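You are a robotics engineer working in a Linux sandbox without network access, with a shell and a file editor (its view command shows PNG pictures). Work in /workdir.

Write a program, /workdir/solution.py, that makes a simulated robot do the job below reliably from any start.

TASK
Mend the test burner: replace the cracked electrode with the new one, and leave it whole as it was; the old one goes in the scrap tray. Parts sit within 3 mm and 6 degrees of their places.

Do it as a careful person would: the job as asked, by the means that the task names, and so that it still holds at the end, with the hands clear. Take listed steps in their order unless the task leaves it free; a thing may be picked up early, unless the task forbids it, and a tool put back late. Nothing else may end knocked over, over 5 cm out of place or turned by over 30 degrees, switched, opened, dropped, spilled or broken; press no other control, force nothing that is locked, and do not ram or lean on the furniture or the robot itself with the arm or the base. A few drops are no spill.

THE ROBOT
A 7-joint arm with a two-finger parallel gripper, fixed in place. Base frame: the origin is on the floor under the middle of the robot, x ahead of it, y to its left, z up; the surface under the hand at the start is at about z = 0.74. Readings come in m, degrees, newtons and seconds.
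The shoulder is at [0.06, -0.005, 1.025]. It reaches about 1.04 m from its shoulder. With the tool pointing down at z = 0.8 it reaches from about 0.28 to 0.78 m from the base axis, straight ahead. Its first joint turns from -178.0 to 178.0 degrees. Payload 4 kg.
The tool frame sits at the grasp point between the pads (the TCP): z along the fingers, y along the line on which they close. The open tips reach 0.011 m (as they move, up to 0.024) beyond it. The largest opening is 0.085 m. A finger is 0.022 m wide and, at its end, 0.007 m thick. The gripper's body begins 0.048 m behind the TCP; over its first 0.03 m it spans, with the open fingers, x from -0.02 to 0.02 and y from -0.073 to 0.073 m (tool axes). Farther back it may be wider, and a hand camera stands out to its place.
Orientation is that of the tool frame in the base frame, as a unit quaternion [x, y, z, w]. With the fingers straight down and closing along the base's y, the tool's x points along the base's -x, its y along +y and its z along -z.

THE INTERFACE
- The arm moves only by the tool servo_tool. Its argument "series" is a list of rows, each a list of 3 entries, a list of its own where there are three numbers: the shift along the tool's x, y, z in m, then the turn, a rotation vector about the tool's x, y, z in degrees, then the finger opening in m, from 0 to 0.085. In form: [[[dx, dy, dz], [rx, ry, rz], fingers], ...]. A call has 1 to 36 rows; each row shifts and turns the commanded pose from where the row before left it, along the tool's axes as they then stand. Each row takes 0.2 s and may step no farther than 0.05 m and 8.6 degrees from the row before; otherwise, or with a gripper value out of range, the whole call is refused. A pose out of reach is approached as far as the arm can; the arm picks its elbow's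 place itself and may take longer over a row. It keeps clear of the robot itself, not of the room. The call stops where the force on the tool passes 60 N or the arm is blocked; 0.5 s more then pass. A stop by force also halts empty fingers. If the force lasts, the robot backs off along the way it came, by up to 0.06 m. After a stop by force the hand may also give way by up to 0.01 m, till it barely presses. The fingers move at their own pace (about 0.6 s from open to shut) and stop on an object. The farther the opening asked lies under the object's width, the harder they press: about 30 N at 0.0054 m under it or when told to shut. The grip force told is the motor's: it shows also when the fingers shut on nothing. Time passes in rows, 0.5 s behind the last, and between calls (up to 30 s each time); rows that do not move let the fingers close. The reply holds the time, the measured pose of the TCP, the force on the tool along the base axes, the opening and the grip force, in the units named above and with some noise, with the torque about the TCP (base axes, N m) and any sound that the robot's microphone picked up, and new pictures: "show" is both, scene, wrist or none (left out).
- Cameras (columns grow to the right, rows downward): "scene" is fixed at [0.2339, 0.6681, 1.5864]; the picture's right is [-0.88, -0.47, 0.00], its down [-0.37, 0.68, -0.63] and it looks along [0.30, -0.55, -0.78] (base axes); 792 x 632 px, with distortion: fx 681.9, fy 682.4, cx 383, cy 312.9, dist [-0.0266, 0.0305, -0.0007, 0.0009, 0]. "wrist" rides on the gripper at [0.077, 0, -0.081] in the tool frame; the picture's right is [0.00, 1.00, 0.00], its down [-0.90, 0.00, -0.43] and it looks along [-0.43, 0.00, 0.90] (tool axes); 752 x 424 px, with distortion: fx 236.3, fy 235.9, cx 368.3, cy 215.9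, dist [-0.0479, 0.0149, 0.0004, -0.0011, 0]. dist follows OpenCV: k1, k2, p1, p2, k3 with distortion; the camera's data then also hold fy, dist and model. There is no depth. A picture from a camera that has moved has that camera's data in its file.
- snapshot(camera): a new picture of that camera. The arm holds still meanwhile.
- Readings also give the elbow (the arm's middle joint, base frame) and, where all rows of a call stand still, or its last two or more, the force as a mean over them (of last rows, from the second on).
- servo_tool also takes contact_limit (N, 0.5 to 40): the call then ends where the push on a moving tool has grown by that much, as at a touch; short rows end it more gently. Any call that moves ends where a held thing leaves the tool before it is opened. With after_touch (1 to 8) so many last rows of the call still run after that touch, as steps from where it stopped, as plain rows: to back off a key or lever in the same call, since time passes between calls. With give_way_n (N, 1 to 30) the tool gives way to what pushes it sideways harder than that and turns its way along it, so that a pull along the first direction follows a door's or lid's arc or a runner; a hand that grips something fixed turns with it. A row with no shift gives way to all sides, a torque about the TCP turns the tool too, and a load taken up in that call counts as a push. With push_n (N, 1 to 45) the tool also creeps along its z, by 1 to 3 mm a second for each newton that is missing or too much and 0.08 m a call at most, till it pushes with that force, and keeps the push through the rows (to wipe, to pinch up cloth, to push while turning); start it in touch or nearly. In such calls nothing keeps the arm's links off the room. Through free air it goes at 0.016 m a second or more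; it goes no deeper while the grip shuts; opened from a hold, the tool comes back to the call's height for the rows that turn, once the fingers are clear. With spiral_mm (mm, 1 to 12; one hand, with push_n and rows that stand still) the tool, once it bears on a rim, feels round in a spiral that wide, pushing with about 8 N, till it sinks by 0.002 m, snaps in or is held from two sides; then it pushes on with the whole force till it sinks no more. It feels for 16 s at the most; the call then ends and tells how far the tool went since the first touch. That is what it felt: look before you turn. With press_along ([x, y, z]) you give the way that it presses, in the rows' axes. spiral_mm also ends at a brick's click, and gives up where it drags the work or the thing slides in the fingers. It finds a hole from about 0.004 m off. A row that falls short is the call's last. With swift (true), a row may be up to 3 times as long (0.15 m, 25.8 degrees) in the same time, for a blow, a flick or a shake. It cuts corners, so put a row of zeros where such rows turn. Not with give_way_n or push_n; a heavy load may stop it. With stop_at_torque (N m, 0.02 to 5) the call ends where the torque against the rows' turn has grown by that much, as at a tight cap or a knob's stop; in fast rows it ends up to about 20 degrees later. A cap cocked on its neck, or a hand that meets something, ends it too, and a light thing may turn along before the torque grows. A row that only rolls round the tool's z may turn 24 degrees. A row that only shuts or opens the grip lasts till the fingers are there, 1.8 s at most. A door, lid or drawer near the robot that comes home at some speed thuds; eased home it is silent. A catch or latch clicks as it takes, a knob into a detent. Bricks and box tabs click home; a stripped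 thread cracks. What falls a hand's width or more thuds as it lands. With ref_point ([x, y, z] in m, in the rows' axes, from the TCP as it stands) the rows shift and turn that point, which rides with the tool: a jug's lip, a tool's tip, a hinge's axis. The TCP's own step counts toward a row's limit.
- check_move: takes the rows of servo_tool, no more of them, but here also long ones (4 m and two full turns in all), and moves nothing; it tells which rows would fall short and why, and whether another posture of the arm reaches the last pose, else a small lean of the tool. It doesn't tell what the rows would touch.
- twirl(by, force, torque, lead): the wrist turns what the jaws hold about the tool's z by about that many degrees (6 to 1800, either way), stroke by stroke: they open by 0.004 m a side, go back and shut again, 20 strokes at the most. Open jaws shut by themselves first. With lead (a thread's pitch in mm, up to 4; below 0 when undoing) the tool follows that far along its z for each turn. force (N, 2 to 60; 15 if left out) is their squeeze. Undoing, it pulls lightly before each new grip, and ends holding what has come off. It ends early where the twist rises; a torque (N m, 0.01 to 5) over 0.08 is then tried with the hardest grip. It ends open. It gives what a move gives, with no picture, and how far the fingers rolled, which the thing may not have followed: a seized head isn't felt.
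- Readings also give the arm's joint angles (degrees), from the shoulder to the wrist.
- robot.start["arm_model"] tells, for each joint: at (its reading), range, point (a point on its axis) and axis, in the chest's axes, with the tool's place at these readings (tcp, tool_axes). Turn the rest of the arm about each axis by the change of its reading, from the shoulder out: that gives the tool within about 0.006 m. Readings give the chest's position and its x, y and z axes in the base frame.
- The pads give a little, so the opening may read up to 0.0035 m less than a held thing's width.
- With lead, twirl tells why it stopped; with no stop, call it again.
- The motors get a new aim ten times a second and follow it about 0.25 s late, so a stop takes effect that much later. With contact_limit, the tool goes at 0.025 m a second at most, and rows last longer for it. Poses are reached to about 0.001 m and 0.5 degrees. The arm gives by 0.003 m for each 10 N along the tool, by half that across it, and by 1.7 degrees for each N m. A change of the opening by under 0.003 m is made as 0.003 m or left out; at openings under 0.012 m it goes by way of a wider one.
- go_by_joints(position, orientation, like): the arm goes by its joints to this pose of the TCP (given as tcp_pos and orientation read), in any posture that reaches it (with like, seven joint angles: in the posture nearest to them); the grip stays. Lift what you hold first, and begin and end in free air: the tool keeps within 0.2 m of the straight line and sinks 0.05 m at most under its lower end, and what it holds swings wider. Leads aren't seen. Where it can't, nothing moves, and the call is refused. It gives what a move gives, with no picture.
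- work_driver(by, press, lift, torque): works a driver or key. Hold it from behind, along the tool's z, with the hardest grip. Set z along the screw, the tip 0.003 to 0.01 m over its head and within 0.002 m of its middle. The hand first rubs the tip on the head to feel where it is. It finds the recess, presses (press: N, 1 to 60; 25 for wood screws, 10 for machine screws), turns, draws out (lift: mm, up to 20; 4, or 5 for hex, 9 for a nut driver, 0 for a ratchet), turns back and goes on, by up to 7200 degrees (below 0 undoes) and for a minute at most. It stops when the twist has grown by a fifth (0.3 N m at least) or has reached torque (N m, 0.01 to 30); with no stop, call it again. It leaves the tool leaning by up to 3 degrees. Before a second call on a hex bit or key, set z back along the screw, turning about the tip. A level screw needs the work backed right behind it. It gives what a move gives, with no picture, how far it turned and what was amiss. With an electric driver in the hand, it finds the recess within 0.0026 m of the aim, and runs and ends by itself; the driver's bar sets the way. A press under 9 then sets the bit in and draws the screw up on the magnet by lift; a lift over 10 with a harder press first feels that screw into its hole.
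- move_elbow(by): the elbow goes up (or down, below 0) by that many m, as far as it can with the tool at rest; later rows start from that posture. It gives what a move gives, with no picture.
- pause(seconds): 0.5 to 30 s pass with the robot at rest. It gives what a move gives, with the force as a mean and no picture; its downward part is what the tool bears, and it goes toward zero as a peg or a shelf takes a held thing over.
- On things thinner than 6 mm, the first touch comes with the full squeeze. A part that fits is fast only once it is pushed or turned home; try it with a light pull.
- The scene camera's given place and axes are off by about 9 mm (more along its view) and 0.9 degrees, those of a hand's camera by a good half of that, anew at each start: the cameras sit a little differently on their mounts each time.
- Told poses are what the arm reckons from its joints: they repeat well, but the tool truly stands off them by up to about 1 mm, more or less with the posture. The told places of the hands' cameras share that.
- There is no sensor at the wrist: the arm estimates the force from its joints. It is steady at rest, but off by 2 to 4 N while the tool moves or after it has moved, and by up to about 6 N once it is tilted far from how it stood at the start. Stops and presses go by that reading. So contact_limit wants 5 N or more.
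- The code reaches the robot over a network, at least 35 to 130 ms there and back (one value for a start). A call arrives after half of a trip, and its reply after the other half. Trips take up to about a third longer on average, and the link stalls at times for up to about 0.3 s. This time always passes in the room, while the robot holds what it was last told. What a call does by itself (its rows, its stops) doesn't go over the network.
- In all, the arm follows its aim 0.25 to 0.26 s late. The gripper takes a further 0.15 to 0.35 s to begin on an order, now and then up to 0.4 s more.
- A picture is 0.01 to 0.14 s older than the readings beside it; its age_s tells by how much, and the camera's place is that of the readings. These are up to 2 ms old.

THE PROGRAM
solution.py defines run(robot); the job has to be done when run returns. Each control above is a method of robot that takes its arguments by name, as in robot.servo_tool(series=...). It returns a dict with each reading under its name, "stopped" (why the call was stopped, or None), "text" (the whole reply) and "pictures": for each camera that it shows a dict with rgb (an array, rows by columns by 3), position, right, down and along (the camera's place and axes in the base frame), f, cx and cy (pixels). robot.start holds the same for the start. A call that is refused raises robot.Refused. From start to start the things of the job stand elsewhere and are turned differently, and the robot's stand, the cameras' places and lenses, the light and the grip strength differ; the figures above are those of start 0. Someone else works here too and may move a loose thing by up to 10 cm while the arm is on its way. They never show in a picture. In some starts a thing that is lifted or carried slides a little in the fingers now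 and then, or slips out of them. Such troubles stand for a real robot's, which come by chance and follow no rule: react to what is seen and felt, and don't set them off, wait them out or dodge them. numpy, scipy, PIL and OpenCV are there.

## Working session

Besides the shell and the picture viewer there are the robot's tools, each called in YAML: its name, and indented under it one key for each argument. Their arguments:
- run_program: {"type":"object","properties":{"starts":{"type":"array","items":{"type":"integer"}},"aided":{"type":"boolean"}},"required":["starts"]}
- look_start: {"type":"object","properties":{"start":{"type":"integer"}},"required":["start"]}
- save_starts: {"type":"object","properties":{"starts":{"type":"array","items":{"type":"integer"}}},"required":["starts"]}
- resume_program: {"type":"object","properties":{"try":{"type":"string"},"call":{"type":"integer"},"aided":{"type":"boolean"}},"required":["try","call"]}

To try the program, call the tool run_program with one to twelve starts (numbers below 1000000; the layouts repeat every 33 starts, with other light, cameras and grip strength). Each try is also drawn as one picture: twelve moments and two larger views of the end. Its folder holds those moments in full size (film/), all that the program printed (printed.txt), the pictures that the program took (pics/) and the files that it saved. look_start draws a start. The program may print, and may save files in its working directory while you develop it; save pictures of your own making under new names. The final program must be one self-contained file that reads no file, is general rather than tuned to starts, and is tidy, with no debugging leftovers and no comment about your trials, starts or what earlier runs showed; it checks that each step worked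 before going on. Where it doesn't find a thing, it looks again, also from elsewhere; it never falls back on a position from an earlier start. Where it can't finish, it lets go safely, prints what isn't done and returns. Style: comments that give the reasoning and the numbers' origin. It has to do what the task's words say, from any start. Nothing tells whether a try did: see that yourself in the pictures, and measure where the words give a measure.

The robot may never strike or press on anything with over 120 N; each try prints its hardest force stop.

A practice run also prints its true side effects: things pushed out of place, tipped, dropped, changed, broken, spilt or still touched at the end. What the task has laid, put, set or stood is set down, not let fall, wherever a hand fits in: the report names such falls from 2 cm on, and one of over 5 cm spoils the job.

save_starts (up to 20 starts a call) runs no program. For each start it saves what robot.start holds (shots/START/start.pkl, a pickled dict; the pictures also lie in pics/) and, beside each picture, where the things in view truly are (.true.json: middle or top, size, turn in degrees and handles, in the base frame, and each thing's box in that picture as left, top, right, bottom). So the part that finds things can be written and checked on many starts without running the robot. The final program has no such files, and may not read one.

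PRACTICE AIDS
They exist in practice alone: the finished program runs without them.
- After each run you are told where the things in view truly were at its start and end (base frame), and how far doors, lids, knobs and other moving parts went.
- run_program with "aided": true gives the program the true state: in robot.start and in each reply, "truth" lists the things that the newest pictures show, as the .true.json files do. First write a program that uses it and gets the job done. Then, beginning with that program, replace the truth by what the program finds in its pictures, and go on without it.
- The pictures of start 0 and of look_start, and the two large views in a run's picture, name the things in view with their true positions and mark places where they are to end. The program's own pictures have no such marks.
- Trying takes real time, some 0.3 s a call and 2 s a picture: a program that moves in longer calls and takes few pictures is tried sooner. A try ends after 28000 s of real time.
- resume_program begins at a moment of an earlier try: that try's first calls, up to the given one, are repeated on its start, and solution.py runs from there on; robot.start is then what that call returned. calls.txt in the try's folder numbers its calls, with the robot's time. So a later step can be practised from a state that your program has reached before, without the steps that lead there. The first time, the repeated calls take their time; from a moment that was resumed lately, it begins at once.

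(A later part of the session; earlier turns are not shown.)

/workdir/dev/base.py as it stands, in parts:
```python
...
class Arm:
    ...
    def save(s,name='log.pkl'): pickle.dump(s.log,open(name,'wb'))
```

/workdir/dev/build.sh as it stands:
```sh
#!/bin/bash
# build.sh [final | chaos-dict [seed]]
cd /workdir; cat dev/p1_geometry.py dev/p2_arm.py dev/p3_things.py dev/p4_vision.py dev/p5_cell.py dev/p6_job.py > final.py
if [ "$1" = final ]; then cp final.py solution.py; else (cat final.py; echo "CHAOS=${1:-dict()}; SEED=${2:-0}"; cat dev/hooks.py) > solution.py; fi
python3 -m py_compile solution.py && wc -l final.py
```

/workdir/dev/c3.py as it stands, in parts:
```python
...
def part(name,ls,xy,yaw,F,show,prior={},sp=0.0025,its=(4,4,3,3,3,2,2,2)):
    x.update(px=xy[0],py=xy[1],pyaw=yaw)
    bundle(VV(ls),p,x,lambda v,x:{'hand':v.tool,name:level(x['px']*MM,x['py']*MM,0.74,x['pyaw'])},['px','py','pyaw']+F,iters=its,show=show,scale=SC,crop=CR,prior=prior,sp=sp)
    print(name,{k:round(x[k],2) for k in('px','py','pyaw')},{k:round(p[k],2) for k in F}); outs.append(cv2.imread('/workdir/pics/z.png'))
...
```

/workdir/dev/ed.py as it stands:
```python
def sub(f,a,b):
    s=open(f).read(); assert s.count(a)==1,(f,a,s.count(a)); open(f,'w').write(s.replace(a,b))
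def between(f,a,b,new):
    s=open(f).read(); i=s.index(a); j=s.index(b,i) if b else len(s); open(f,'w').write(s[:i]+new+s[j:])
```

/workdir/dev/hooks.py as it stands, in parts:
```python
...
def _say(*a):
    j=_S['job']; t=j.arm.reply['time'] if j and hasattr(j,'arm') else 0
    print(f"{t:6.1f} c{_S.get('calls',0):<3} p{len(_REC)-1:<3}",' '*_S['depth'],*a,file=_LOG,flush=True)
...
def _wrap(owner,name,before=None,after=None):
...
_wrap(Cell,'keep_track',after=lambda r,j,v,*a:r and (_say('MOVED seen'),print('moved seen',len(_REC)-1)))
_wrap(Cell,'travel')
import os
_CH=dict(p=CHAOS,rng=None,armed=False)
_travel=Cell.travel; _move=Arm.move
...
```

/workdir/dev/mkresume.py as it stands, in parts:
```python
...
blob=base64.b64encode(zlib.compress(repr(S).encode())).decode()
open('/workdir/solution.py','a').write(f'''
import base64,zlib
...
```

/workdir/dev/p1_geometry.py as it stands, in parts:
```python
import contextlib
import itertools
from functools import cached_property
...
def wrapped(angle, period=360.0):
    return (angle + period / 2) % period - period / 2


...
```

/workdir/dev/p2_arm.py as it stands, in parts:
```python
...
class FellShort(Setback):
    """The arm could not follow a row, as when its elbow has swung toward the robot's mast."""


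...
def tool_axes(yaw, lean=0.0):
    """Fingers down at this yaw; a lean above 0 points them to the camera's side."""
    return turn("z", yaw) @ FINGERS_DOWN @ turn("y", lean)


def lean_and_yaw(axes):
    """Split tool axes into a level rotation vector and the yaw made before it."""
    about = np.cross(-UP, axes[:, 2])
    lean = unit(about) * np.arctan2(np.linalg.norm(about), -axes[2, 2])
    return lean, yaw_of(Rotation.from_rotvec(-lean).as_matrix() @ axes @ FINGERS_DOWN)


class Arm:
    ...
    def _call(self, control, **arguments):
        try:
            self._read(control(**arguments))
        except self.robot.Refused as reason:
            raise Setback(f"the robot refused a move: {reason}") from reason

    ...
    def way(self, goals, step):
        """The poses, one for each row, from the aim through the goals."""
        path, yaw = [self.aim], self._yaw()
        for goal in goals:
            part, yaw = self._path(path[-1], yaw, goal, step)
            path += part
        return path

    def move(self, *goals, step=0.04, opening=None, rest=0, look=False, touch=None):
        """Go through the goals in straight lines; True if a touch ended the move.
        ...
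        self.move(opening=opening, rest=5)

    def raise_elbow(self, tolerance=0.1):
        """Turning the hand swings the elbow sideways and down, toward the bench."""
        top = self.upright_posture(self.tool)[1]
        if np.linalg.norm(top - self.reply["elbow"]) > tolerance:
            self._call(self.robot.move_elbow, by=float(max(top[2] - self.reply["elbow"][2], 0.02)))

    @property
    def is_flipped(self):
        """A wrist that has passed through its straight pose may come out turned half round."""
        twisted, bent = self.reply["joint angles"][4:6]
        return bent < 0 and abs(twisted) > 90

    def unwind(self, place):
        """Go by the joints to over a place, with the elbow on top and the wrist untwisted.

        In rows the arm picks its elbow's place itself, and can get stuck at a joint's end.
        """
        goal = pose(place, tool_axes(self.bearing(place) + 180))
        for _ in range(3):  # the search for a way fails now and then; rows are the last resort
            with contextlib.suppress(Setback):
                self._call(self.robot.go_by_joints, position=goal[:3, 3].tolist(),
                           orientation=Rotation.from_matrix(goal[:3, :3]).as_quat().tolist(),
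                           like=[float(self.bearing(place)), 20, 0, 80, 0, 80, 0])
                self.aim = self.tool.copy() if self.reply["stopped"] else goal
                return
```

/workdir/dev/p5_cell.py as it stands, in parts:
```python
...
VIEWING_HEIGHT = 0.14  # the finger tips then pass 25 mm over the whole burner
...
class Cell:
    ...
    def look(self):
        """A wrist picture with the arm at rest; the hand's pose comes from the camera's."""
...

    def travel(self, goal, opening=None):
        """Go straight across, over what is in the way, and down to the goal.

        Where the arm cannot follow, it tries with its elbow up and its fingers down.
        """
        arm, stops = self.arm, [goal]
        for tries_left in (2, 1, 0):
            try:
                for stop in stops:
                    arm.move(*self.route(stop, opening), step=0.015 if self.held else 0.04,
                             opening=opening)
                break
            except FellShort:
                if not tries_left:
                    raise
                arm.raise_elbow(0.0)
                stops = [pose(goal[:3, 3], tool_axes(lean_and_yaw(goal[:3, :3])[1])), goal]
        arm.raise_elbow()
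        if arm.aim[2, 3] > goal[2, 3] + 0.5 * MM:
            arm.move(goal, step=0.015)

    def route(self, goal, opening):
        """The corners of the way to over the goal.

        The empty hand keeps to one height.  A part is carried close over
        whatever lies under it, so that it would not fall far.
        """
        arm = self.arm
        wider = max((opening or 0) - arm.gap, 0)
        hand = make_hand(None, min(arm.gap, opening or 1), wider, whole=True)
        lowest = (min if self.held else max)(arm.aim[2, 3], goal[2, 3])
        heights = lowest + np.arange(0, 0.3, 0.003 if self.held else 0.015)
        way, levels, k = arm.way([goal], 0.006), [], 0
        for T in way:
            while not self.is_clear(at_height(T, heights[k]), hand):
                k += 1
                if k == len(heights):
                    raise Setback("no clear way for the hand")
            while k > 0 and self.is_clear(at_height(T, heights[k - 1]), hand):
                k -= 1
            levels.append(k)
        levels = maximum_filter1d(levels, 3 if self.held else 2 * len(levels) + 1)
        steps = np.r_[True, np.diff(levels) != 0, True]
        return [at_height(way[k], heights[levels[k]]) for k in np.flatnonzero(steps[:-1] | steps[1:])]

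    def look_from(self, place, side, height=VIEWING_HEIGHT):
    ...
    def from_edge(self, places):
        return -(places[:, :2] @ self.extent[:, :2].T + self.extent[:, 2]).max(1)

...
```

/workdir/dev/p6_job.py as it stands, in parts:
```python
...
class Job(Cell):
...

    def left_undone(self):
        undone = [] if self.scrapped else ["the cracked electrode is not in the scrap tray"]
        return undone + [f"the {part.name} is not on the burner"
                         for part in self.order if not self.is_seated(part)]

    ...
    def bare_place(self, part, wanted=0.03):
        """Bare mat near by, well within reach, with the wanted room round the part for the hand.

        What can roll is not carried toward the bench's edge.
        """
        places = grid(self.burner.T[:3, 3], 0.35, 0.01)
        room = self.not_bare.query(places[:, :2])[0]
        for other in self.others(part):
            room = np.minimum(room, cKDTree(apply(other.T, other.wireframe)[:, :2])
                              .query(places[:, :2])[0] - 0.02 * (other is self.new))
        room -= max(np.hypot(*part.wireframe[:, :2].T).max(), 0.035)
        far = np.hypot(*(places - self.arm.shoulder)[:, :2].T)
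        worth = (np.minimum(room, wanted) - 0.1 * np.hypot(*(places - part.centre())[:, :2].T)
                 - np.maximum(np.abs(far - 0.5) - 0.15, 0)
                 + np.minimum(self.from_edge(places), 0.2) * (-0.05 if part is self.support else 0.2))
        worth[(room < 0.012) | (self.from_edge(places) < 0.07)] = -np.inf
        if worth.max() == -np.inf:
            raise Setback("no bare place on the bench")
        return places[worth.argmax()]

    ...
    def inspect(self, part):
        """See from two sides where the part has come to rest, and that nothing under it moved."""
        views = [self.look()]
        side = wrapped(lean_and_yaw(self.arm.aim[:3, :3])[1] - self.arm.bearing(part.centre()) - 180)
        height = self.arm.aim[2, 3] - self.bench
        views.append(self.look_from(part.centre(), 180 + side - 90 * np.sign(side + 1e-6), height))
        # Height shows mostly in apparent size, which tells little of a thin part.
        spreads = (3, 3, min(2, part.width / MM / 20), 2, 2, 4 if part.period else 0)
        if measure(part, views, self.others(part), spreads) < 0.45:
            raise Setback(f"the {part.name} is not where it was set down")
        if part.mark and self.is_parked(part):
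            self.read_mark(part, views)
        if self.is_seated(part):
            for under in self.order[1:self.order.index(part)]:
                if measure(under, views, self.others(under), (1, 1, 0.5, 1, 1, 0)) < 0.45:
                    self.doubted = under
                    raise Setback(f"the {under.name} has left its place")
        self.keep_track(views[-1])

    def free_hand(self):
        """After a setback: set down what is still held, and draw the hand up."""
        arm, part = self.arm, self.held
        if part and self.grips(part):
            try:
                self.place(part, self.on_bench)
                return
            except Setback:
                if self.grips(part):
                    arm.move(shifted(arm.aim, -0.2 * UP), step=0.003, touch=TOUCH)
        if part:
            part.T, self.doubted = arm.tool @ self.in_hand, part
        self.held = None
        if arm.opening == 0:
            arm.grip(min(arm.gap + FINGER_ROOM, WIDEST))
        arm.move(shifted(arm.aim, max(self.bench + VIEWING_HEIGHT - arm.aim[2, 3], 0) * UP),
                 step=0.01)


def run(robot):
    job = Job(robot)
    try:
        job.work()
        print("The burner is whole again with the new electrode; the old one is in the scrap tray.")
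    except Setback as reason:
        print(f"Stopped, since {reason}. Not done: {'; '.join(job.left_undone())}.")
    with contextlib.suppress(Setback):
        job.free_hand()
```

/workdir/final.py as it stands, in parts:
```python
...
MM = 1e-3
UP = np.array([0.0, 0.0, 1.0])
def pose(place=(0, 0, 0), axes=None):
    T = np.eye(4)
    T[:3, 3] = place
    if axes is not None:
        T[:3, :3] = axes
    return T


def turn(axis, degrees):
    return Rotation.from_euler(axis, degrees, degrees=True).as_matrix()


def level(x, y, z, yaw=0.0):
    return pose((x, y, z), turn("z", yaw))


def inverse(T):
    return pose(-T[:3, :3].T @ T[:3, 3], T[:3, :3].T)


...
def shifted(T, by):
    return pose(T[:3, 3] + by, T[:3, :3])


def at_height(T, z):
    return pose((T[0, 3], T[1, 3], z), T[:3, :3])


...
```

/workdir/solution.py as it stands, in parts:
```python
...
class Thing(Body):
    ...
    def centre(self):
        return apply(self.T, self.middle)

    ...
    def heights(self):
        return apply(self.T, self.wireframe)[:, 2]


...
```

```bash
cd /workdir/dev; export OMP_NUM_THREADS=1; python3 - <<'E'
from ed import *
between('p2_arm.py','    @property\n    def is_flipped',None,'''    @property
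    def is_flipped(self):
        """A wrist that has passed through its straight pose may come out turned half round."""
        twisted, bent = self.reply["joint angles"][4:6]
        return bent < 0 and abs(twisted) > 90

    def swing_toward(self, place):
        """Turn the whole arm about its first joint.

        In rows the arm picks its elbow's place itself, and gets stuck beside the robot's mast.
        """
        by, pivot = self.bearing(place) - self.bearing(self.aim[:3, 3]), pose(self.shoulder)
        first, *rest = self.reply["joint angles"]
        self._go_by_joints(pivot @ level(0, 0, 0, by) @ inverse(pivot) @ self.aim,
                           [first + by, *rest])

    def unwind(self, place):
        """Point down at a high place, with the elbow on top and no joint twisted."""
        bearing = self.bearing(place)
        self._go_by_joints(pose(place, tool_axes(bearing + 180)), [bearing, 15, 0, 80, 0, 85, 0])

    def _go_by_joints(self, goal, like):
        for _ in range(3):  # the search for a way fails now and then; rows are the last resort
            with contextlib.suppress(Setback):
                self._call(self.robot.go_by_joints, position=goal[:3, 3].tolist(),
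                           orientation=Rotation.from_matrix(goal[:3, :3]).as_quat().tolist(),
                           like=[float(angle) for angle in like])
                self.aim = self.tool.copy() if self.reply["stopped"] else goal
                return
''')
between('p5_cell.py','    def travel','    def route','''    def travel(self, goal, opening=None):
        """Go straight across, over what is in the way, and down to the goal.

        Where the arm cannot follow, it tries with its elbow up and its fingers
        down, and at last from a fresh posture.
        """
        arm, stops = self.arm, [goal]
        for tries_left in (2, 1, 0):
            if not self.held and (arm.is_flipped or not tries_left):
                self.reset_posture()
            try:
                for stop in stops:
                    arm.move(*self.route(stop, opening), step=0.015 if self.held else 0.04,
                             opening=opening)
                break
            except FellShort:
                if not tries_left:
                    raise
                arm.raise_elbow(0.0)
                stops = [pose(goal[:3, 3], tool_axes(lean_and_yaw(goal[:3, :3])[1])), goal]
        arm.raise_elbow()
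        if arm.aim[2, 3] > goal[2, 3] + 0.5 * MM:
            arm.move(goal, step=0.015)

    def draw_up(self):
        """Lift the hand over the things on the bench, as far as the arm follows."""
        arm = self.arm
        with contextlib.suppress(FellShort):
            arm.move(at_height(arm.aim, max(arm.aim[2, 3], self.bench + VIEWING_HEIGHT)), step=0.01)

    def reset_posture(self):
        """A move by the joints swings wide, so it is made near the robot and over the leaflet."""
        arm = self.arm
        self.draw_up()
        x, y, _ = arm.shoulder + 0.38 * turn("z", arm.bearing(arm.aim[:3, 3]))[:, 0]
        spot = np.array([x, y, self.bench + 0.34])
        with contextlib.suppress(FellShort):
            arm.move(pose(spot, arm.aim[:3, :3]))
        arm.unwind(spot)

''')
sub('p6_job.py','''        arm.move(shifted(arm.aim, max(self.bench + VIEWING_HEIGHT - arm.aim[2, 3], 0) * UP),
                 step=0.01)
''','''        self.draw_up()
''')
sub('hooks.py',"_wrap(Cell,'travel')\n","_wrap(Cell,'travel')\n_wrap(Cell,'reset_posture',before=lambda j:(_say('RESET',j.arm.reply['joint angles']),print('reset posture')),after=lambda r,j:_say('RESET done',j.arm.reply['joint angles']))\n")
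E
./build.sh; python3 mkresume.py 034_start49 10 "pan support"
```

```text
1793 final.py
```

resume_program:
  try: "034_start49"
  call: 35
  aided: true

```text
start 49: the program ran to its end; ended at 617 s after 224 calls; force stops 0; side effects: none; picture: runs/039_start49/film.png
truly, at the start (base frame, m): new electrode middle [0.43, 0.005, 0.759], turned 119.0 degrees; flame crown middle [0.52, 0.2, 0.789], turned 180.0 degrees; enamel cap middle [0.52, 0.2, 0.807], turned -90.0 degrees; pan support middle [0.52, 0.2, 0.801], turned -90.0 degrees; cracked electrode middle [0.489, 0.2, 0.792], turned -90.0 degrees; scrap tray top [0.57, 0.5, 0.746], turned -90.0 degrees; electrode board middle [0.57, 0.0, 0.749], turned -90.0 degrees; leaflet middle [0.81, 0.151, 0.873], turned -77.0 degrees
truly, at the end (base frame, m): new electrode middle [0.489, 0.2, 0.792], turned 122.0 degrees; flame crown middle [0.521, 0.2, 0.789], turned 180.0 degrees; enamel cap middle [0.52, 0.201, 0.807], turned -90.0 degrees; pan support middle [0.521, 0.2, 0.801], turned 90.0 degrees; cracked electrode middle [0.572, 0.501, 0.765], turned -130.0 degrees; scrap tray top [0.57, 0.5, 0.746], turned -90.0 degrees; electrode board middle [0.57, 0.0, 0.749], turned -90.0 degrees; leaflet middle [0.81, 0.151, 0.873], turned -77.0 degrees; scrap tray middle [0.57, 0.5, 0.757], turned -90.0 degrees
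reset posture
reset posture
The burner is whole again with the new electrode; the old one is in the scrap tray.
```

```bash
cd /workdir; grep "RESET\|TRANS\|TEXT\|SETB\|plan w\|MISS" runs/039_start49/log.txt | cut -c1-150; cd dev; ./build.sh final; awk 'length>100{print FILENAME": "FNR": "length}' p?_*.py | grep -v old; python3 -m pyflakes ../solution.py 2>&1 | head
```

```text
 147.3 c8   p3     === TRANSFER pan support on_bench cpu=19
 147.3 c8   p3      plan w=9 rel yaw=276 lean=35 aside=-0.0 depth=10.0 strain=0.26
 183.3 c21  p7        TEXT out of reach, approached as far as the arm can: row 1
 184.1 c22  p7        MISS 1.8 {'step': 0.015} [0.8, -1.4, 3.3]
 208.5 c33  p10    === TRANSFER pan support on_bench cpu=39
 208.5 c33  p10     plan w=36 rel yaw=217 lean=28 aside=9.0 depth=8.5 strain=0.77
 254.0 c45  p14       TEXT out of reach, approached as far as the arm can: row 1
 272.6 c55  p16       MISS 1.8 {'step': 0.04, 'opening': None} [0.8, -3.0, 2.4]
 273.5 c56  p16       TEXT out of reach, approached as far as the arm can: row 1
 275.2 c58  p17    === TRANSFER cap on_bench cpu=42
 275.2 c58  p17     plan w=51 rel yaw=186 lean=0 aside=-0.0 depth=6.5 strain=0.29
 275.2 c58  p17       RESET [89.4, 75.7, 95.4, 91.7, 104.6, -94.9, -174.9]
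 280.4 c60  p17       RESET done [101.0, 51.8, 119.2, 92.0, 132.5, -111.2, -168.8]
 323.4 c82  p23       RESET [21.1, 53.7, 28.3, 71.2, 153.6, -61.7, -140.1]
 342.1 c85  p23       RESET done [3.5, 9.5, -4.4, 89.8, 0.6, 80.6, 0.4]
 350.9 c88  p24    === TRANSFER flame crown on_bench cpu=44
 350.9 c88  p24     plan w=46 rel yaw=286 lean=0 aside=-0.0 depth=6.3 strain=0.66
 396.2 c110 p31    === TRANSFER cracked electrode in_tray cpu=46
 396.2 c110 p31     plan w=8 rel yaw=245 lean=15 aside=-0.0 depth=8.0 strain=0.59
 427.6 c124 p36       MISS 5.4 {'step': 0.0015, 'touch': 10} [-0.9, -3.4, 8.1]
 440.8 c131 p38    === TRANSFER new electrode on_seat cpu=51
 440.8 c131 p38     plan w=8 rel yaw=206 lean=0 aside=-0.0 depth=8.0 strain=0.71
 482.4 c152 p45    === TRANSFER flame crown on_seat cpu=53
 482.4 c152 p45     plan w=46 rel yaw=271 lean=0 aside=-0.0 depth=6.3 strain=0.57
 516.5 c167 p50       MISS 6.7 {'step': 0.0015, 'touch': 10} [-2.1, -1.9, 9.3]
 530.1 c174 p52    === TRANSFER cap on_seat cpu=55
 530.1 c174 p52     plan w=51 rel yaw=142 lean=1 aside=-0.0 depth=6.5 strain=0.47
 560.5 c190 p57       MISS 6.7 {'step': 0.0015, 'touch': 10} [0.3, -2.1, 10.6]
 573.5 c197 p59    === TRANSFER pan support on_seat cpu=58
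 573.5 c197 p59     plan w=36 rel yaw=221 lean=0 aside=-0.0 depth=8.5 strain=0.30
1793 final.py
p5_cell.py: 127: 102
p6_job.py: 132: 102
p6_job.py: 377: 101
python3.13: No module named pyflakes
```

```bash
cd /workdir/dev; export OMP_NUM_THREADS=1; python3 - <<'E'
from ed import *
sub('p1_geometry.py','import contextlib\n','''"""Mend the test burner: put the new electrode in place of the cracked one.

As the leaflet shows, the pan support, the cap and the flame crown come off and
are parked on the bench, the cracked electrode goes into the scrap tray, the new
one into the socket, and the crown, the cap and the support go back on.

Each thing has a model of a few cylinders and boxes.  The models serve to find
the things in the pictures, to measure their poses by their edges, and to plan
grips and ways that touch nothing else.  The next step is always chosen from
where the parts were last seen, so a part that has slipped or has been moved is
looked for, and the work goes on from there.
"""
import contextlib
''')
sub('p2_arm.py','# the search for a way fails now and then; rows are the last resort','# a refusal is not always final; rows are the last resort')
sub('p2_arm.py','"""The arm could not follow a row, as when its elbow has swung toward the robot\'s mast."""','"""The arm could not follow a row, as when a joint is at its end."""')
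sub('p5_cell.py','''        return [at_height(way[k], heights[levels[k]]) for k in np.flatnonzero(steps[:-1] | steps[1:])]
''','''        corners = np.flatnonzero(steps[:-1] | steps[1:])
        return [at_height(way[k], heights[levels[k]]) for k in corners]
''')
sub('p5_cell.py','''    def draw_up(self):
        """Lift the hand over the things on the bench, as far as the arm follows."""
        arm = self.arm
        with contextlib.suppress(FellShort):
            arm.move(at_height(arm.aim, max(arm.aim[2, 3], self.bench + VIEWING_HEIGHT)), step=0.01)
''','''    def draw_up(self, height=VIEWING_HEIGHT):
        """Lift the hand to this height over the bench, as far as the arm follows."""
        arm = self.arm
        with contextlib.suppress(FellShort):
            arm.move(at_height(arm.aim, max(arm.aim[2, 3], self.bench + height)), step=0.01)
''')
sub('p6_job.py','''        worth = (np.minimum(room, wanted) - 0.1 * np.hypot(*(places - part.centre())[:, :2].T)
                 - np.maximum(np.abs(far - 0.5) - 0.15, 0)
                 + np.minimum(self.from_edge(places), 0.2) * (-0.05 if part is self.support else 0.2))
''','''        inland = np.minimum(self.from_edge(places), 0.2)
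        worth = (np.minimum(room, wanted) - 0.1 * np.hypot(*(places - part.centre())[:, :2].T)
                 - np.maximum(np.abs(far - 0.5) - 0.15, 0)
                 + inland * (-0.05 if part is self.support else 0.2))
''')
sub('p6_job.py','''        What can roll is not carried toward the bench's edge.
''','''        What can roll is not carried toward the bench's edge; the support leaves it the middle.
''')
sub('p6_job.py','''        views = [self.look()]
        side = wrapped(lean_and_yaw(self.arm.aim[:3, :3])[1] - self.arm.bearing(part.centre()) - 180)
        height = self.arm.aim[2, 3] - self.bench
''','''        arm, views = self.arm, [self.look()]
        side = wrapped(lean_and_yaw(arm.aim[:3, :3])[1] - arm.bearing(part.centre()) - 180)
        height = arm.aim[2, 3] - self.bench
''')
sub('p6_job.py','''    def left_undone(self):
''','''    def left_undone(self):
        if not self.surveyed:
            return ["the whole job, as no part has been touched"]
''')
sub('p6_job.py','''        job.free_hand()
''','''        job.free_hand()
        job.draw_up(0.24)  # a hand's length clear of the burner
''') if open('p6_job.py').read().count('        job.free_hand()\n') else open('p6_job.py','a').write('\n        job.draw_up(0.24)  # a hand\'s length clear of the burner\n')
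E
tail -14 p6_job.py; ./build.sh final; awk 'length>100{print FILENAME": "FNR": "length}' ../solution.py; python3 - <<'E'
import ast,re,collections
s=open('/workdir/solution.py').read(); t=ast.parse(s)
words=collections.Counter(re.findall(r'[A-Za-z_]\w*',re.sub(r'""".*?"""|#.*','',s,flags=0)))
for n in ast.walk(t):
    if isinstance(n,(ast.FunctionDef,ast.ClassDef)) and words[n.name]<2: print('unused def',n.name)
    if isinstance(n,ast.FunctionDef):
        st={x.id for x in ast.walk(n) if isinstance(x,ast.Name) and isinstance(x.ctx,ast.Store)}|{a.arg for a in n.args.args+n.args.kwonlyargs}
        ld={x.id for x in ast.walk(n) if isinstance(x,ast.Name) and isinstance(x.ctx,ast.Load)}
        u=st-ld-{'_','self'}
        if u: print(n.name,u)
st={x.attr for x in ast.walk(t) if isinstance(x,ast.Attribute) and isinstance(x.ctx,ast.Store)}; ld={x.attr for x in ast.walk(t) if isinstance(x,ast.Attribute) and isinstance(x.ctx,ast.Load)}
print(st-ld)
print([x.id for n in t.body if isinstance(n,ast.Assign) for x in n.targets if words[x.id]<2],[a.name for n in t.body if isinstance(n,(ast.Import,ast.ImportFrom)) for a in n.names if words[a.asname or a.name]<2])
E
```

```text
            arm.grip(min(arm.gap + FINGER_ROOM, WIDEST))
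        self.draw_up()


def run(robot):
    job = Job(robot)
    try:
        job.work()
        print("The burner is whole again with the new electrode; the old one is in the scrap tray.")
    except Setback as reason:
        print(f"Stopped, since {reason}. Not done: {'; '.join(job.left_undone())}.")
    with contextlib.suppress(Setback):
        job.free_hand()
        job.draw_up(0.24)  # a hand's length clear of the burner
1810 final.py
unused def run
edges {'eye'}
{'rim_only'}
[] []
```

```bash
cd /workdir/dev; python3 - <<'E'
from ed import *
sub('p6_job.py',"What can roll is not carried toward the bench's edge; the support leaves it the middle.","What can roll is parked away from the bench's edge; the support, which cannot, nearer it.")
E
./build.sh final; md5sum ../solution.py
```

```text
1810 final.py
e2a405852e31b27635c4d41464337e13  ../solution.py
```

run_program:
  starts: [52,53,54,55,56,57,58,59,60,61,62,63]
  aided: false

```text
start 52: the program ran to its end; ended at 434 s after 194 calls; force stops 0; side effects: none; picture: runs/040_start52/film.png
truly, at the start (base frame, m): new electrode middle [0.502, 0.38, 0.747], turned -123.0 degrees; flame crown middle [0.403, 0.474, 0.789], turned -135.0 degrees; enamel cap middle [0.403, 0.474, 0.807], turned -45.0 degrees; pan support middle [0.403, 0.474, 0.801], turned -45.0 degrees; cracked electrode middle [0.381, 0.452, 0.792], turned -45.0 degrees; scrap tray top [0.226, 0.721, 0.746], turned -45.0 degrees; scrap tray middle [0.226, 0.721, 0.757], turned -45.0 degrees
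truly, at the end (base frame, m): new electrode middle [0.381, 0.451, 0.792], turned -105.0 degrees; flame crown middle [0.403, 0.474, 0.789], turned -135.0 degrees; enamel cap middle [0.403, 0.474, 0.807], turned -45.0 degrees; pan support middle [0.404, 0.473, 0.801], turned -45.0 degrees; cracked electrode middle [0.227, 0.721, 0.765], turned 15.0 degrees; scrap tray top [0.226, 0.721, 0.746], turned -45.0 degrees; leaflet middle [0.609, 0.636, 0.873], turned -32.0 degrees; electrode board middle [0.58, 0.368, 0.749], turned -45.0 degrees; scrap tray middle [0.226, 0.721, 0.757], turned -45.0 degrees
The burner is whole again with the new electrode; the old one is in the scrap tray.

start 53: the program ran to its end; ended at 442 s after 202 calls; force stops 0; side effects: none; picture: runs/040_start53/film.png
truly, at the start (base frame, m): new electrode middle [0.636, 0.376, 0.759], turned 84.0 degrees; flame crown middle [0.368, 0.439, 0.789], turned -135.0 degrees; enamel cap middle [0.368, 0.438, 0.807], turned -45.0 degrees; pan support middle [0.368, 0.438, 0.801], turned -45.0 degrees; cracked electrode middle [0.346, 0.416, 0.792], turned -45.0 degrees; scrap tray top [0.191, 0.686, 0.746], turned -45.0 degrees; electrode board middle [0.544, 0.332, 0.749], turned -45.0 degrees; leaflet middle [0.653, 0.554, 0.873], turned -45.0 degrees
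truly, at the end (base frame, m): new electrode middle [0.346, 0.416, 0.792], turned 83.0 degrees; flame crown middle [0.368, 0.438, 0.789], turned -136.0 degrees; enamel cap middle [0.368, 0.438, 0.807], turned -45.0 degrees; pan support middle [0.369, 0.439, 0.801], turned -45.0 degrees; cracked electrode middle [0.19, 0.686, 0.765], turned -66.0 degrees; scrap tray top [0.191, 0.686, 0.746], turned -45.0 degrees; electrode board middle [0.544, 0.332, 0.749], turned -45.0 degrees; leaflet middle [0.653, 0.554, 0.873], turned -45.0 degrees; scrap tray middle [0.191, 0.686, 0.757], turned -45.0 degrees
Trying again: the flame crown is not where it was.
The burner is whole again with the new electrode; the old one is in the scrap tray.

start 54: the program ran to its end; ended at 431 s after 193 calls; force stops 0; side effects: none; picture: runs/040_start54/film.png
truly, at the start (base frame, m): new electrode middle [0.483, 0.457, 0.759], turned 12.0 degrees; flame crown middle [0.333, 0.474, 0.789], turned -135.0 degrees; enamel cap middle [0.332, 0.474, 0.807], turned -45.0 degrees; pan support middle [0.332, 0.474, 0.801], turned -45.0 degrees; cracked electrode middle [0.311, 0.452, 0.792], turned -45.0 degrees; scrap tray top [0.156, 0.721, 0.746], turned -45.0 degrees; electrode board middle [0.509, 0.368, 0.749], turned -45.0 degrees; leaflet middle [0.574, 0.563, 0.873], turned -44.0 degrees
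truly, at the end (base frame, m): new electrode middle [0.311, 0.452, 0.792], turned 16.0 degrees; flame crown middle [0.333, 0.474, 0.789], turned -136.0 degrees; enamel cap middle [0.332, 0.473, 0.807], turned -45.0 degrees; pan support middle [0.333, 0.474, 0.801], turned -45.0 degrees; cracked electrode middle [0.155, 0.722, 0.765], turned -65.0 degrees; scrap tray top [0.156, 0.721, 0.746], turned -45.0 degrees; leaflet middle [0.574, 0.563, 0.873], turned -44.0 degrees; electrode board middle [0.509, 0.368, 0.749], turned -45.0 degrees; scrap tray middle [0.156, 0.721, 0.757], turned -45.0 degrees
The burner is whole again with the new electrode; the old one is in the scrap tray.

start 55: the program ran to its end; ended at 425 s after 199 calls; force stops 0; side effects: none; picture: runs/040_start55/film.png
truly, at the start (base frame, m): new electrode middle [0.405, -0.109, 0.759], turned -58.0 degrees; flame crown middle [0.52, 0.0, 0.789], turned 180.0 degrees; enamel cap middle [0.52, 0.0, 0.807], turned -90.0 degrees; pan support middle [0.52, 0.0, 0.801], turned -90.0 degrees; cracked electrode middle [0.489, 0.0, 0.792], turned -90.0 degrees; scrap tray top [0.57, 0.3, 0.746], turned -90.0 degrees; scrap tray middle [0.57, 0.3, 0.757], turned -90.0 degrees
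truly, at the end (base frame, m): new electrode middle [0.489, 0.0, 0.792], turned -60.0 degrees; flame crown middle [0.521, 0.0, 0.789], turned 179.0 degrees; enamel cap middle [0.52, 0.0, 0.807], turned -90.0 degrees; pan support middle [0.521, 0.0, 0.801], turned -90.0 degrees; cracked electrode middle [0.57, 0.3, 0.765], turned -70.0 degrees; scrap tray top [0.57, 0.3, 0.746], turned -90.0 degrees; leaflet middle [0.757, 0.088, 0.873], turned -89.0 degrees; electrode board middle [0.57, -0.2, 0.749], turned -90.0 degrees; scrap tray middle [0.57, 0.3, 0.757], turned -90.0 degrees
The burner is whole again with the new electrode; the old one is in the scrap tray.

start 56: the program ran to its end; ended at 445 s after 196 calls; force stops 0; side effects: none; picture: runs/040_start56/film.png
truly, at the start (base frame, m): new electrode middle [0.589, 0.3, 0.759], turned -139.0 degrees; flame crown middle [0.474, 0.474, 0.789], turned -135.0 degrees; enamel cap middle [0.474, 0.474, 0.807], turned -45.0 degrees; pan support middle [0.474, 0.474, 0.801], turned -45.0 degrees; cracked electrode middle [0.452, 0.452, 0.792], turned -45.0 degrees; scrap tray top [0.297, 0.721, 0.746], turned -45.0 degrees; electrode board middle [0.651, 0.368, 0.749], turned -45.0 degrees
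truly, at the end (base frame, m): new electrode middle [0.452, 0.452, 0.792], turned -136.0 degrees; flame crown middle [0.473, 0.474, 0.789], turned -136.0 degrees; enamel cap middle [0.474, 0.474, 0.807], turned -44.0 degrees; pan support middle [0.474, 0.474, 0.801], turned -45.0 degrees; cracked electrode middle [0.296, 0.722, 0.765], turned -65.0 degrees; scrap tray top [0.297, 0.721, 0.746], turned -45.0 degrees; electrode board middle [0.651, 0.368, 0.749], turned -45.0 degrees; leaflet middle [0.657, 0.73, 0.873], turned -46.0 degrees; scrap tray middle [0.297, 0.721, 0.757], turned -45.0 degrees
The burner is whole again with the new electrode; the old one is in the scrap tray.

start 57: the program ran to its end; ended at 431 s after 193 calls; force stops 0; side effects: none; picture: runs/040_start57/film.png
truly, at the start (base frame, m): new electrode middle [0.45, 0.503, 0.759], turned -72.0 degrees; flame crown middle [0.297, 0.509, 0.789], turned -135.0 degrees; enamel cap middle [0.297, 0.509, 0.807], turned -45.0 degrees; pan support middle [0.297, 0.509, 0.801], turned -45.0 degrees; cracked electrode middle [0.275, 0.487, 0.792], turned -45.0 degrees; scrap tray top [0.12, 0.757, 0.746], turned -45.0 degrees; electrode board middle [0.474, 0.403, 0.749], turned -45.0 degrees
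truly, at the end (base frame, m): new electrode middle [0.275, 0.488, 0.792], turned -68.0 degrees; flame crown middle [0.297, 0.509, 0.789], turned -136.0 degrees; enamel cap middle [0.297, 0.51, 0.807], turned -45.0 degrees; pan support middle [0.298, 0.509, 0.801], turned -45.0 degrees; cracked electrode middle [0.12, 0.756, 0.765], turned -85.0 degrees; scrap tray top [0.12, 0.757, 0.746], turned -45.0 degrees; leaflet middle [0.493, 0.675, 0.873], turned -53.0 degrees; electrode board middle [0.474, 0.403, 0.749], turned -45.0 degrees; scrap tray middle [0.12, 0.757, 0.757], turned -45.0 degrees
The burner is whole again with the new electrode; the old one is in the scrap tray.

start 58: the program ran to its end; ended at 423 s after 195 calls; force stops 0; side effects: none; picture: runs/040_start58/film.png
truly, at the start (base frame, m): new electrode middle [0.528, 0.342, 0.759], turned 172.0 degrees; flame crown middle [0.439, 0.509, 0.789], turned -135.0 degrees; enamel cap middle [0.438, 0.509, 0.807], turned -45.0 degrees; pan support middle [0.438, 0.509, 0.801], turned -45.0 degrees; cracked electrode middle [0.416, 0.487, 0.792], turned -45.0 degrees; scrap tray top [0.262, 0.757, 0.746], turned -45.0 degrees
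truly, at the end (base frame, m): new electrode middle [0.416, 0.488, 0.792], turned 173.0 degrees; flame crown middle [0.438, 0.509, 0.789], turned -137.0 degrees; enamel cap middle [0.439, 0.508, 0.807], turned -45.0 degrees; pan support middle [0.439, 0.509, 0.801], turned -45.0 degrees; leaflet middle [0.651, 0.677, 0.873], turned -31.0 degrees; electrode board middle [0.615, 0.403, 0.749], turned -45.0 degrees; scrap tray middle [0.262, 0.757, 0.757], turned -45.0 degrees
The burner is whole again with the new electrode; the old one is in the scrap tray.

start 59: the program ran to its end; ended at 553 s after 245 calls; force stops 0; side effects: none; picture: runs/040_start59/film.png
truly, at the start (base frame, m): new electrode middle [0.442, -0.026, 0.759], turned -74.0 degrees; flame crown middle [0.52, 0.05, 0.789], turned 180.0 degrees; enamel cap middle [0.52, 0.05, 0.807], turned -90.0 degrees; pan support middle [0.52, 0.05, 0.801], turned -90.0 degrees; cracked electrode middle [0.489, 0.05, 0.792], turned -90.0 degrees; scrap tray top [0.57, 0.35, 0.746], turned -90.0 degrees; leaflet middle [0.764, -0.023, 0.873], turned -82.0 degrees; electrode board middle [0.57, -0.15, 0.749], turned -90.0 degrees
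truly, at the end (base frame, m): new electrode middle [0.489, 0.05, 0.792], turned -74.0 degrees; flame crown middle [0.52, 0.05, 0.789], turned 179.0 degrees; enamel cap middle [0.52, 0.05, 0.807], turned -87.0 degrees; pan support middle [0.52, 0.049, 0.801], turned -90.0 degrees; cracked electrode middle [0.57, 0.351, 0.765], turned -70.0 degrees; scrap tray top [0.57, 0.35, 0.746], turned -90.0 degrees; leaflet middle [0.764, -0.023, 0.873], turned -82.0 degrees; electrode board middle [0.57, -0.15, 0.749], turned -90.0 degrees; scrap tray middle [0.57, 0.35, 0.757], turned -90.0 degrees
Trying again: the arm was stopped: stopped in row 8: the held thing left the tool; the commanded pose is now the measured one.
Trying again: the arm was stopped: stopped in row 11: the held thing left the tool; the commanded pose is now the measured one.
The burner is whole again with the new electrode; the old one is in the scrap tray.

start 60: the program ran to its end; ended at 445 s after 209 calls; force stops 0; side effects: none; picture: runs/040_start60/film.png
truly, at the start (base frame, m): new electrode middle [0.385, 0.142, 0.759], turned -146.0 degrees; flame crown middle [0.52, 0.2, 0.789], turned 180.0 degrees; enamel cap middle [0.52, 0.2, 0.807], turned -90.0 degrees; pan support middle [0.52, 0.2, 0.801], turned -90.0 degrees; cracked electrode middle [0.489, 0.2, 0.792], turned -90.0 degrees; scrap tray top [0.57, 0.5, 0.746], turned -90.0 degrees
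truly, at the end (base frame, m): new electrode middle [0.489, 0.2, 0.792], turned -144.0 degrees; flame crown middle [0.52, 0.201, 0.789], turned 179.0 degrees; enamel cap middle [0.52, 0.2, 0.807], turned -90.0 degrees; pan support middle [0.521, 0.2, 0.801], turned -90.0 degrees; cracked electrode middle [0.57, 0.501, 0.765], turned -138.0 degrees; scrap tray top [0.57, 0.5, 0.746], turned -90.0 degrees; electrode board middle [0.57, 0.0, 0.749], turned -90.0 degrees; leaflet middle [0.805, 0.172, 0.873], turned -80.0 degrees; scrap tray middle [0.57, 0.5, 0.757], turned -90.0 degrees
Trying again: the arm was stopped: stopped in row 10: the held thing left the tool; the commanded pose is now the measured one.
The burner is whole again with the new electrode; the old one is in the scrap tray.

start 61: the program ran to its end; ended at 423 s after 193 calls; force stops 0; side effects: none; picture: runs/040_start61/film.png
truly, at the start (base frame, m): new electrode middle [0.256, 0.456, 0.759], turned -23.0 degrees; flame crown middle [0.333, 0.545, 0.789], turned -135.0 degrees; enamel cap middle [0.332, 0.544, 0.807], turned -45.0 degrees; pan support middle [0.332, 0.544, 0.801], turned -45.0 degrees; cracked electrode middle [0.311, 0.522, 0.792], turned -45.0 degrees; scrap tray top [0.156, 0.792, 0.746], turned -45.0 degrees
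truly, at the end (base frame, m): new electrode middle [0.31, 0.523, 0.792], turned -25.0 degrees; flame crown middle [0.333, 0.544, 0.789], turned -137.0 degrees; enamel cap middle [0.332, 0.544, 0.807], turned -45.0 degrees; pan support middle [0.332, 0.545, 0.801], turned -45.0 degrees; cracked electrode middle [0.155, 0.792, 0.765], turned -82.0 degrees; scrap tray top [0.156, 0.792, 0.746], turned -45.0 degrees; leaflet middle [0.532, 0.69, 0.873], turned -36.0 degrees; electrode board middle [0.509, 0.438, 0.749], turned -45.0 degrees; scrap tray middle [0.156, 0.792, 0.757], turned -45.0 degrees
The burner is whole again with the new electrode; the old one is in the scrap tray.

start 62: the program ran to its end; ended at 427 s after 194 calls; force stops 0; side effects: none; picture: runs/040_start62/film.png
truly, at the start (base frame, m): new electrode middle [0.491, -0.06, 0.759], turned -85.0 degrees; flame crown middle [0.52, 0.1, 0.789], turned 180.0 degrees; enamel cap middle [0.52, 0.1, 0.807], turned -90.0 degrees; pan support middle [0.52, 0.1, 0.801], turned -90.0 degrees; cracked electrode middle [0.489, 0.1, 0.792], turned -90.0 degrees; scrap tray top [0.57, 0.4, 0.746], turned -90.0 degrees; electrode board middle [0.57, -0.1, 0.749], turned -90.0 degrees
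truly, at the end (base frame, m): new electrode middle [0.489, 0.099, 0.792], turned -85.0 degrees; flame crown middle [0.52, 0.099, 0.789], turned 180.0 degrees; enamel cap middle [0.521, 0.1, 0.807], turned -90.0 degrees; pan support middle [0.52, 0.1, 0.801], turned -90.0 degrees; cracked electrode middle [0.57, 0.399, 0.765], turned -90.0 degrees; scrap tray top [0.57, 0.4, 0.746], turned -90.0 degrees; electrode board middle [0.57, -0.1, 0.749], turned -90.0 degrees; leaflet middle [0.83, 0.11, 0.873], turned -87.0 degrees; scrap tray middle [0.57, 0.4, 0.757], turned -90.0 degrees
The burner is whole again with the new electrode; the old one is in the scrap tray.

start 63: the program ran to its end; ended at 412 s after 192 calls; force stops 0; side effects: none; picture: runs/040_start63/film.png
truly, at the start (base frame, m): new electrode middle [0.273, 0.412, 0.759], turned 16.0 degrees; flame crown middle [0.297, 0.509, 0.789], turned -135.0 degrees; enamel cap middle [0.297, 0.509, 0.807], turned -45.0 degrees; pan support middle [0.297, 0.509, 0.801], turned -45.0 degrees; cracked electrode middle [0.275, 0.487, 0.792], turned -45.0 degrees; scrap tray top [0.12, 0.757, 0.746], turned -45.0 degrees
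truly, at the end (base frame, m): new electrode middle [0.275, 0.487, 0.792], turned 16.0 degrees; flame crown middle [0.297, 0.509, 0.789], turned -135.0 degrees; enamel cap middle [0.298, 0.509, 0.807], turned -45.0 degrees; pan support middle [0.297, 0.509, 0.801], turned -45.0 degrees; cracked electrode middle [0.12, 0.756, 0.765], turned -66.0 degrees; scrap tray top [0.12, 0.757, 0.746], turned -45.0 degrees; leaflet middle [0.499, 0.613, 0.873], turned -52.0 degrees; electrode board middle [0.474, 0.403, 0.749], turned -45.0 degrees; scrap tray middle [0.12, 0.757, 0.757], turned -45.0 degrees
The burner is whole again with the new electrode; the old one is in the scrap tray.
```

View /workdir/runs/040_start58/film.png

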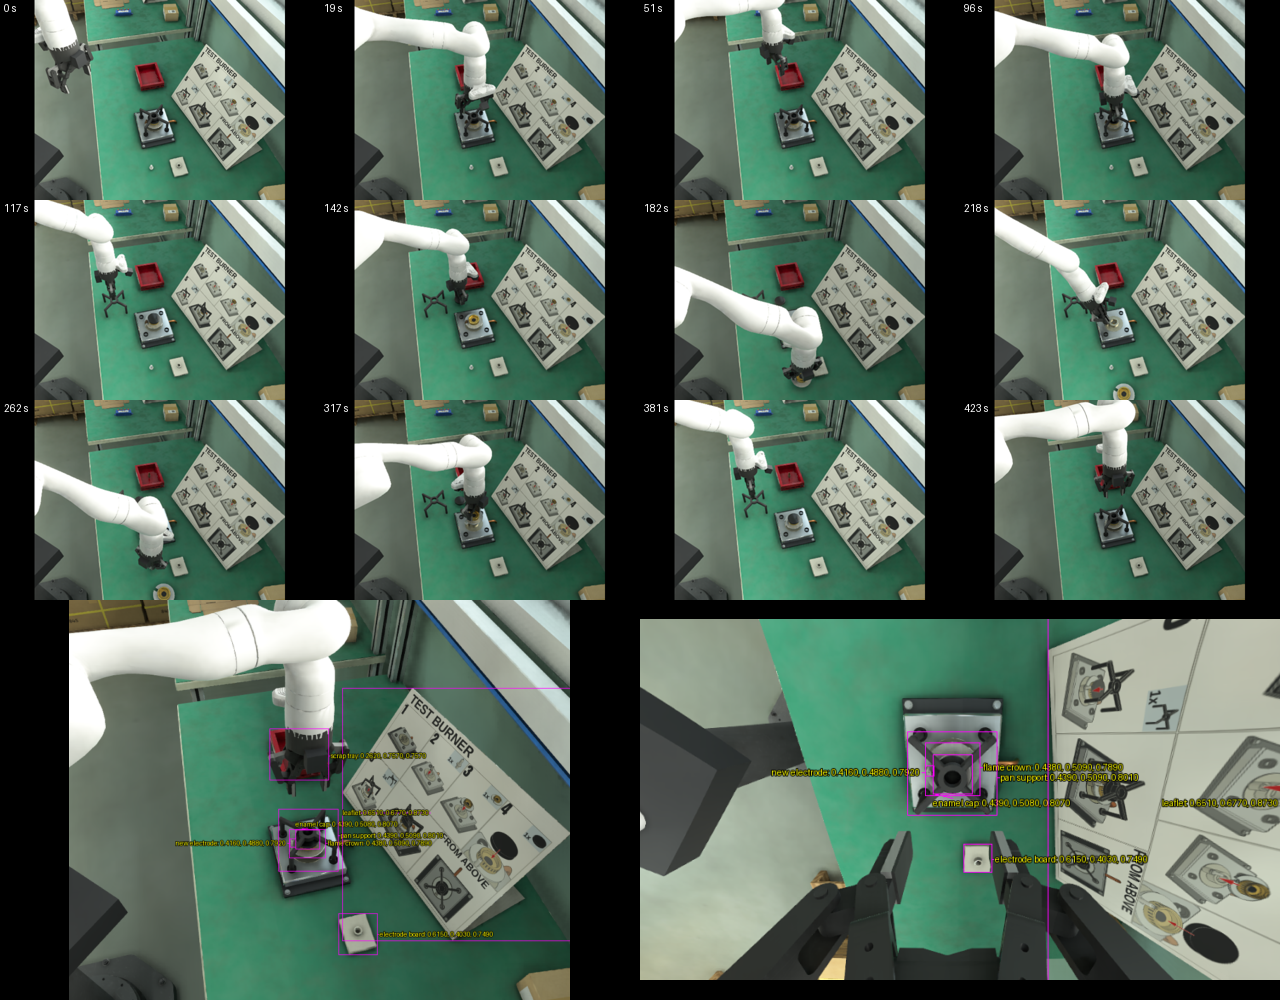

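View /workdir/runs/040_start59/film.png

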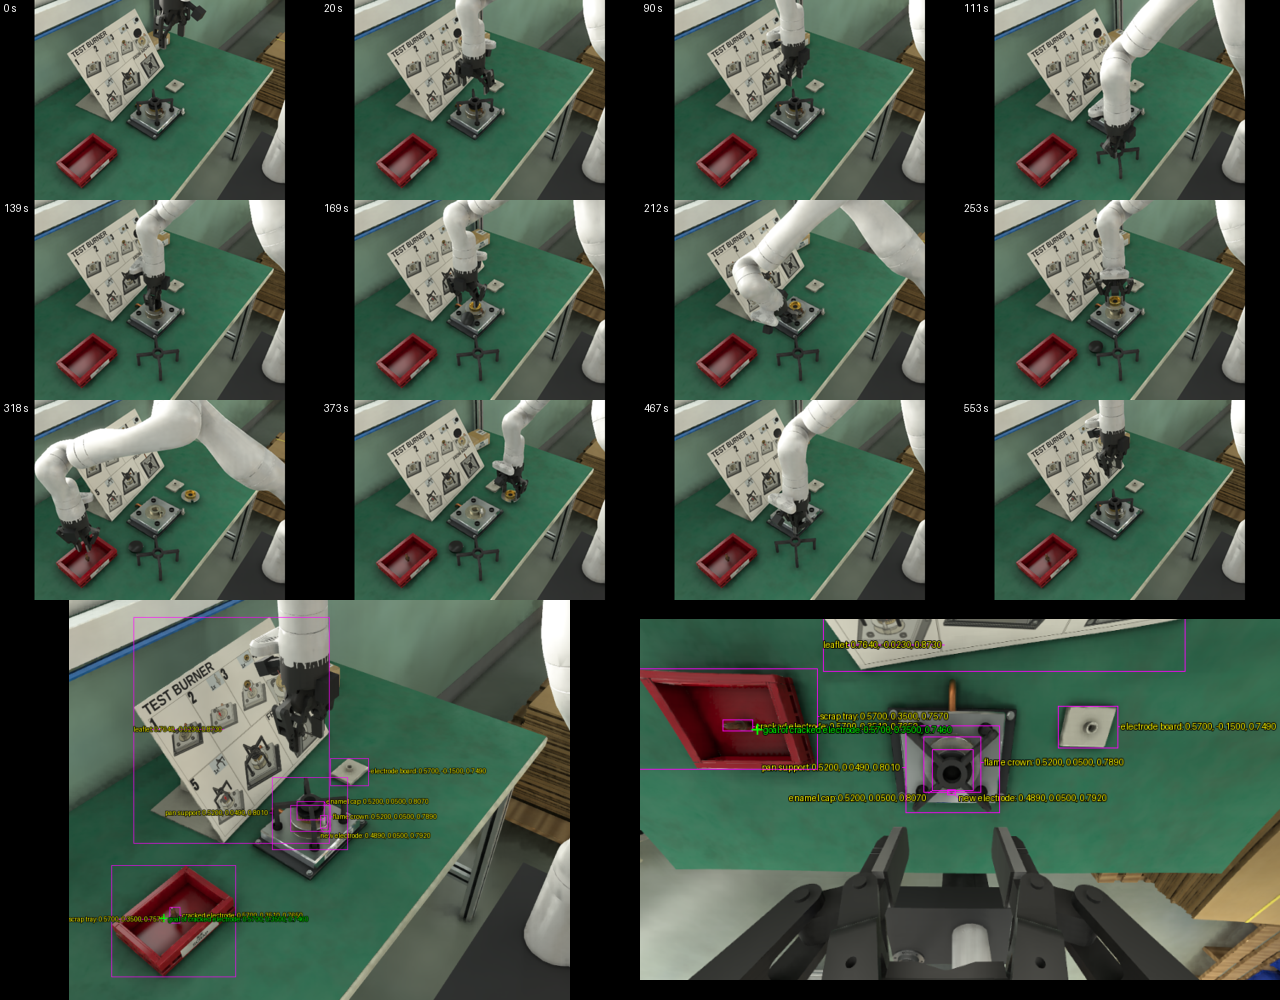

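```bash
cd /workdir; cp solution.py dev/good_040.py; ls runs/040_start58/pics | head -5; ls runs/040_start58/pics | wc -l; cat runs/040_start59/printed.txt; ls runs/040_start58/film
```

```text
000_scene.json
000_scene.png
000_wrist.json
000_wrist.png
005_wrist.json
130
Trying again: the arm was stopped: stopped in row 8: the held thing left the tool; the commanded pose is now the measured one.
Trying again: the arm was stopped: stopped in row 11: the held thing left the tool; the commanded pose is now the measured one.
The burner is whole again with the new electrode; the old one is in the scrap tray.
00_0s.png
01_19s.png
02_51s.png
03_96s.png
04_117s.png
05_142s.png
06_182s.png
07_218s.png
08_262s.png
09_317s.png
10_381s.png
11_423s.png
```

```bash
cd /workdir; python3 - <<'E'
from PIL import Image
a=Image.open('runs/040_start58/film/10_381s.png'); print(a.size)
w,h=a.size
a.crop((int(w*.3),int(h*.25),int(w*.65),int(h*.75))).resize((int(w*.35*2.5),int(h*.5*2.5)),Image.LANCZOS).save('pics/z.png')
E
```

```text
(640, 400)
```

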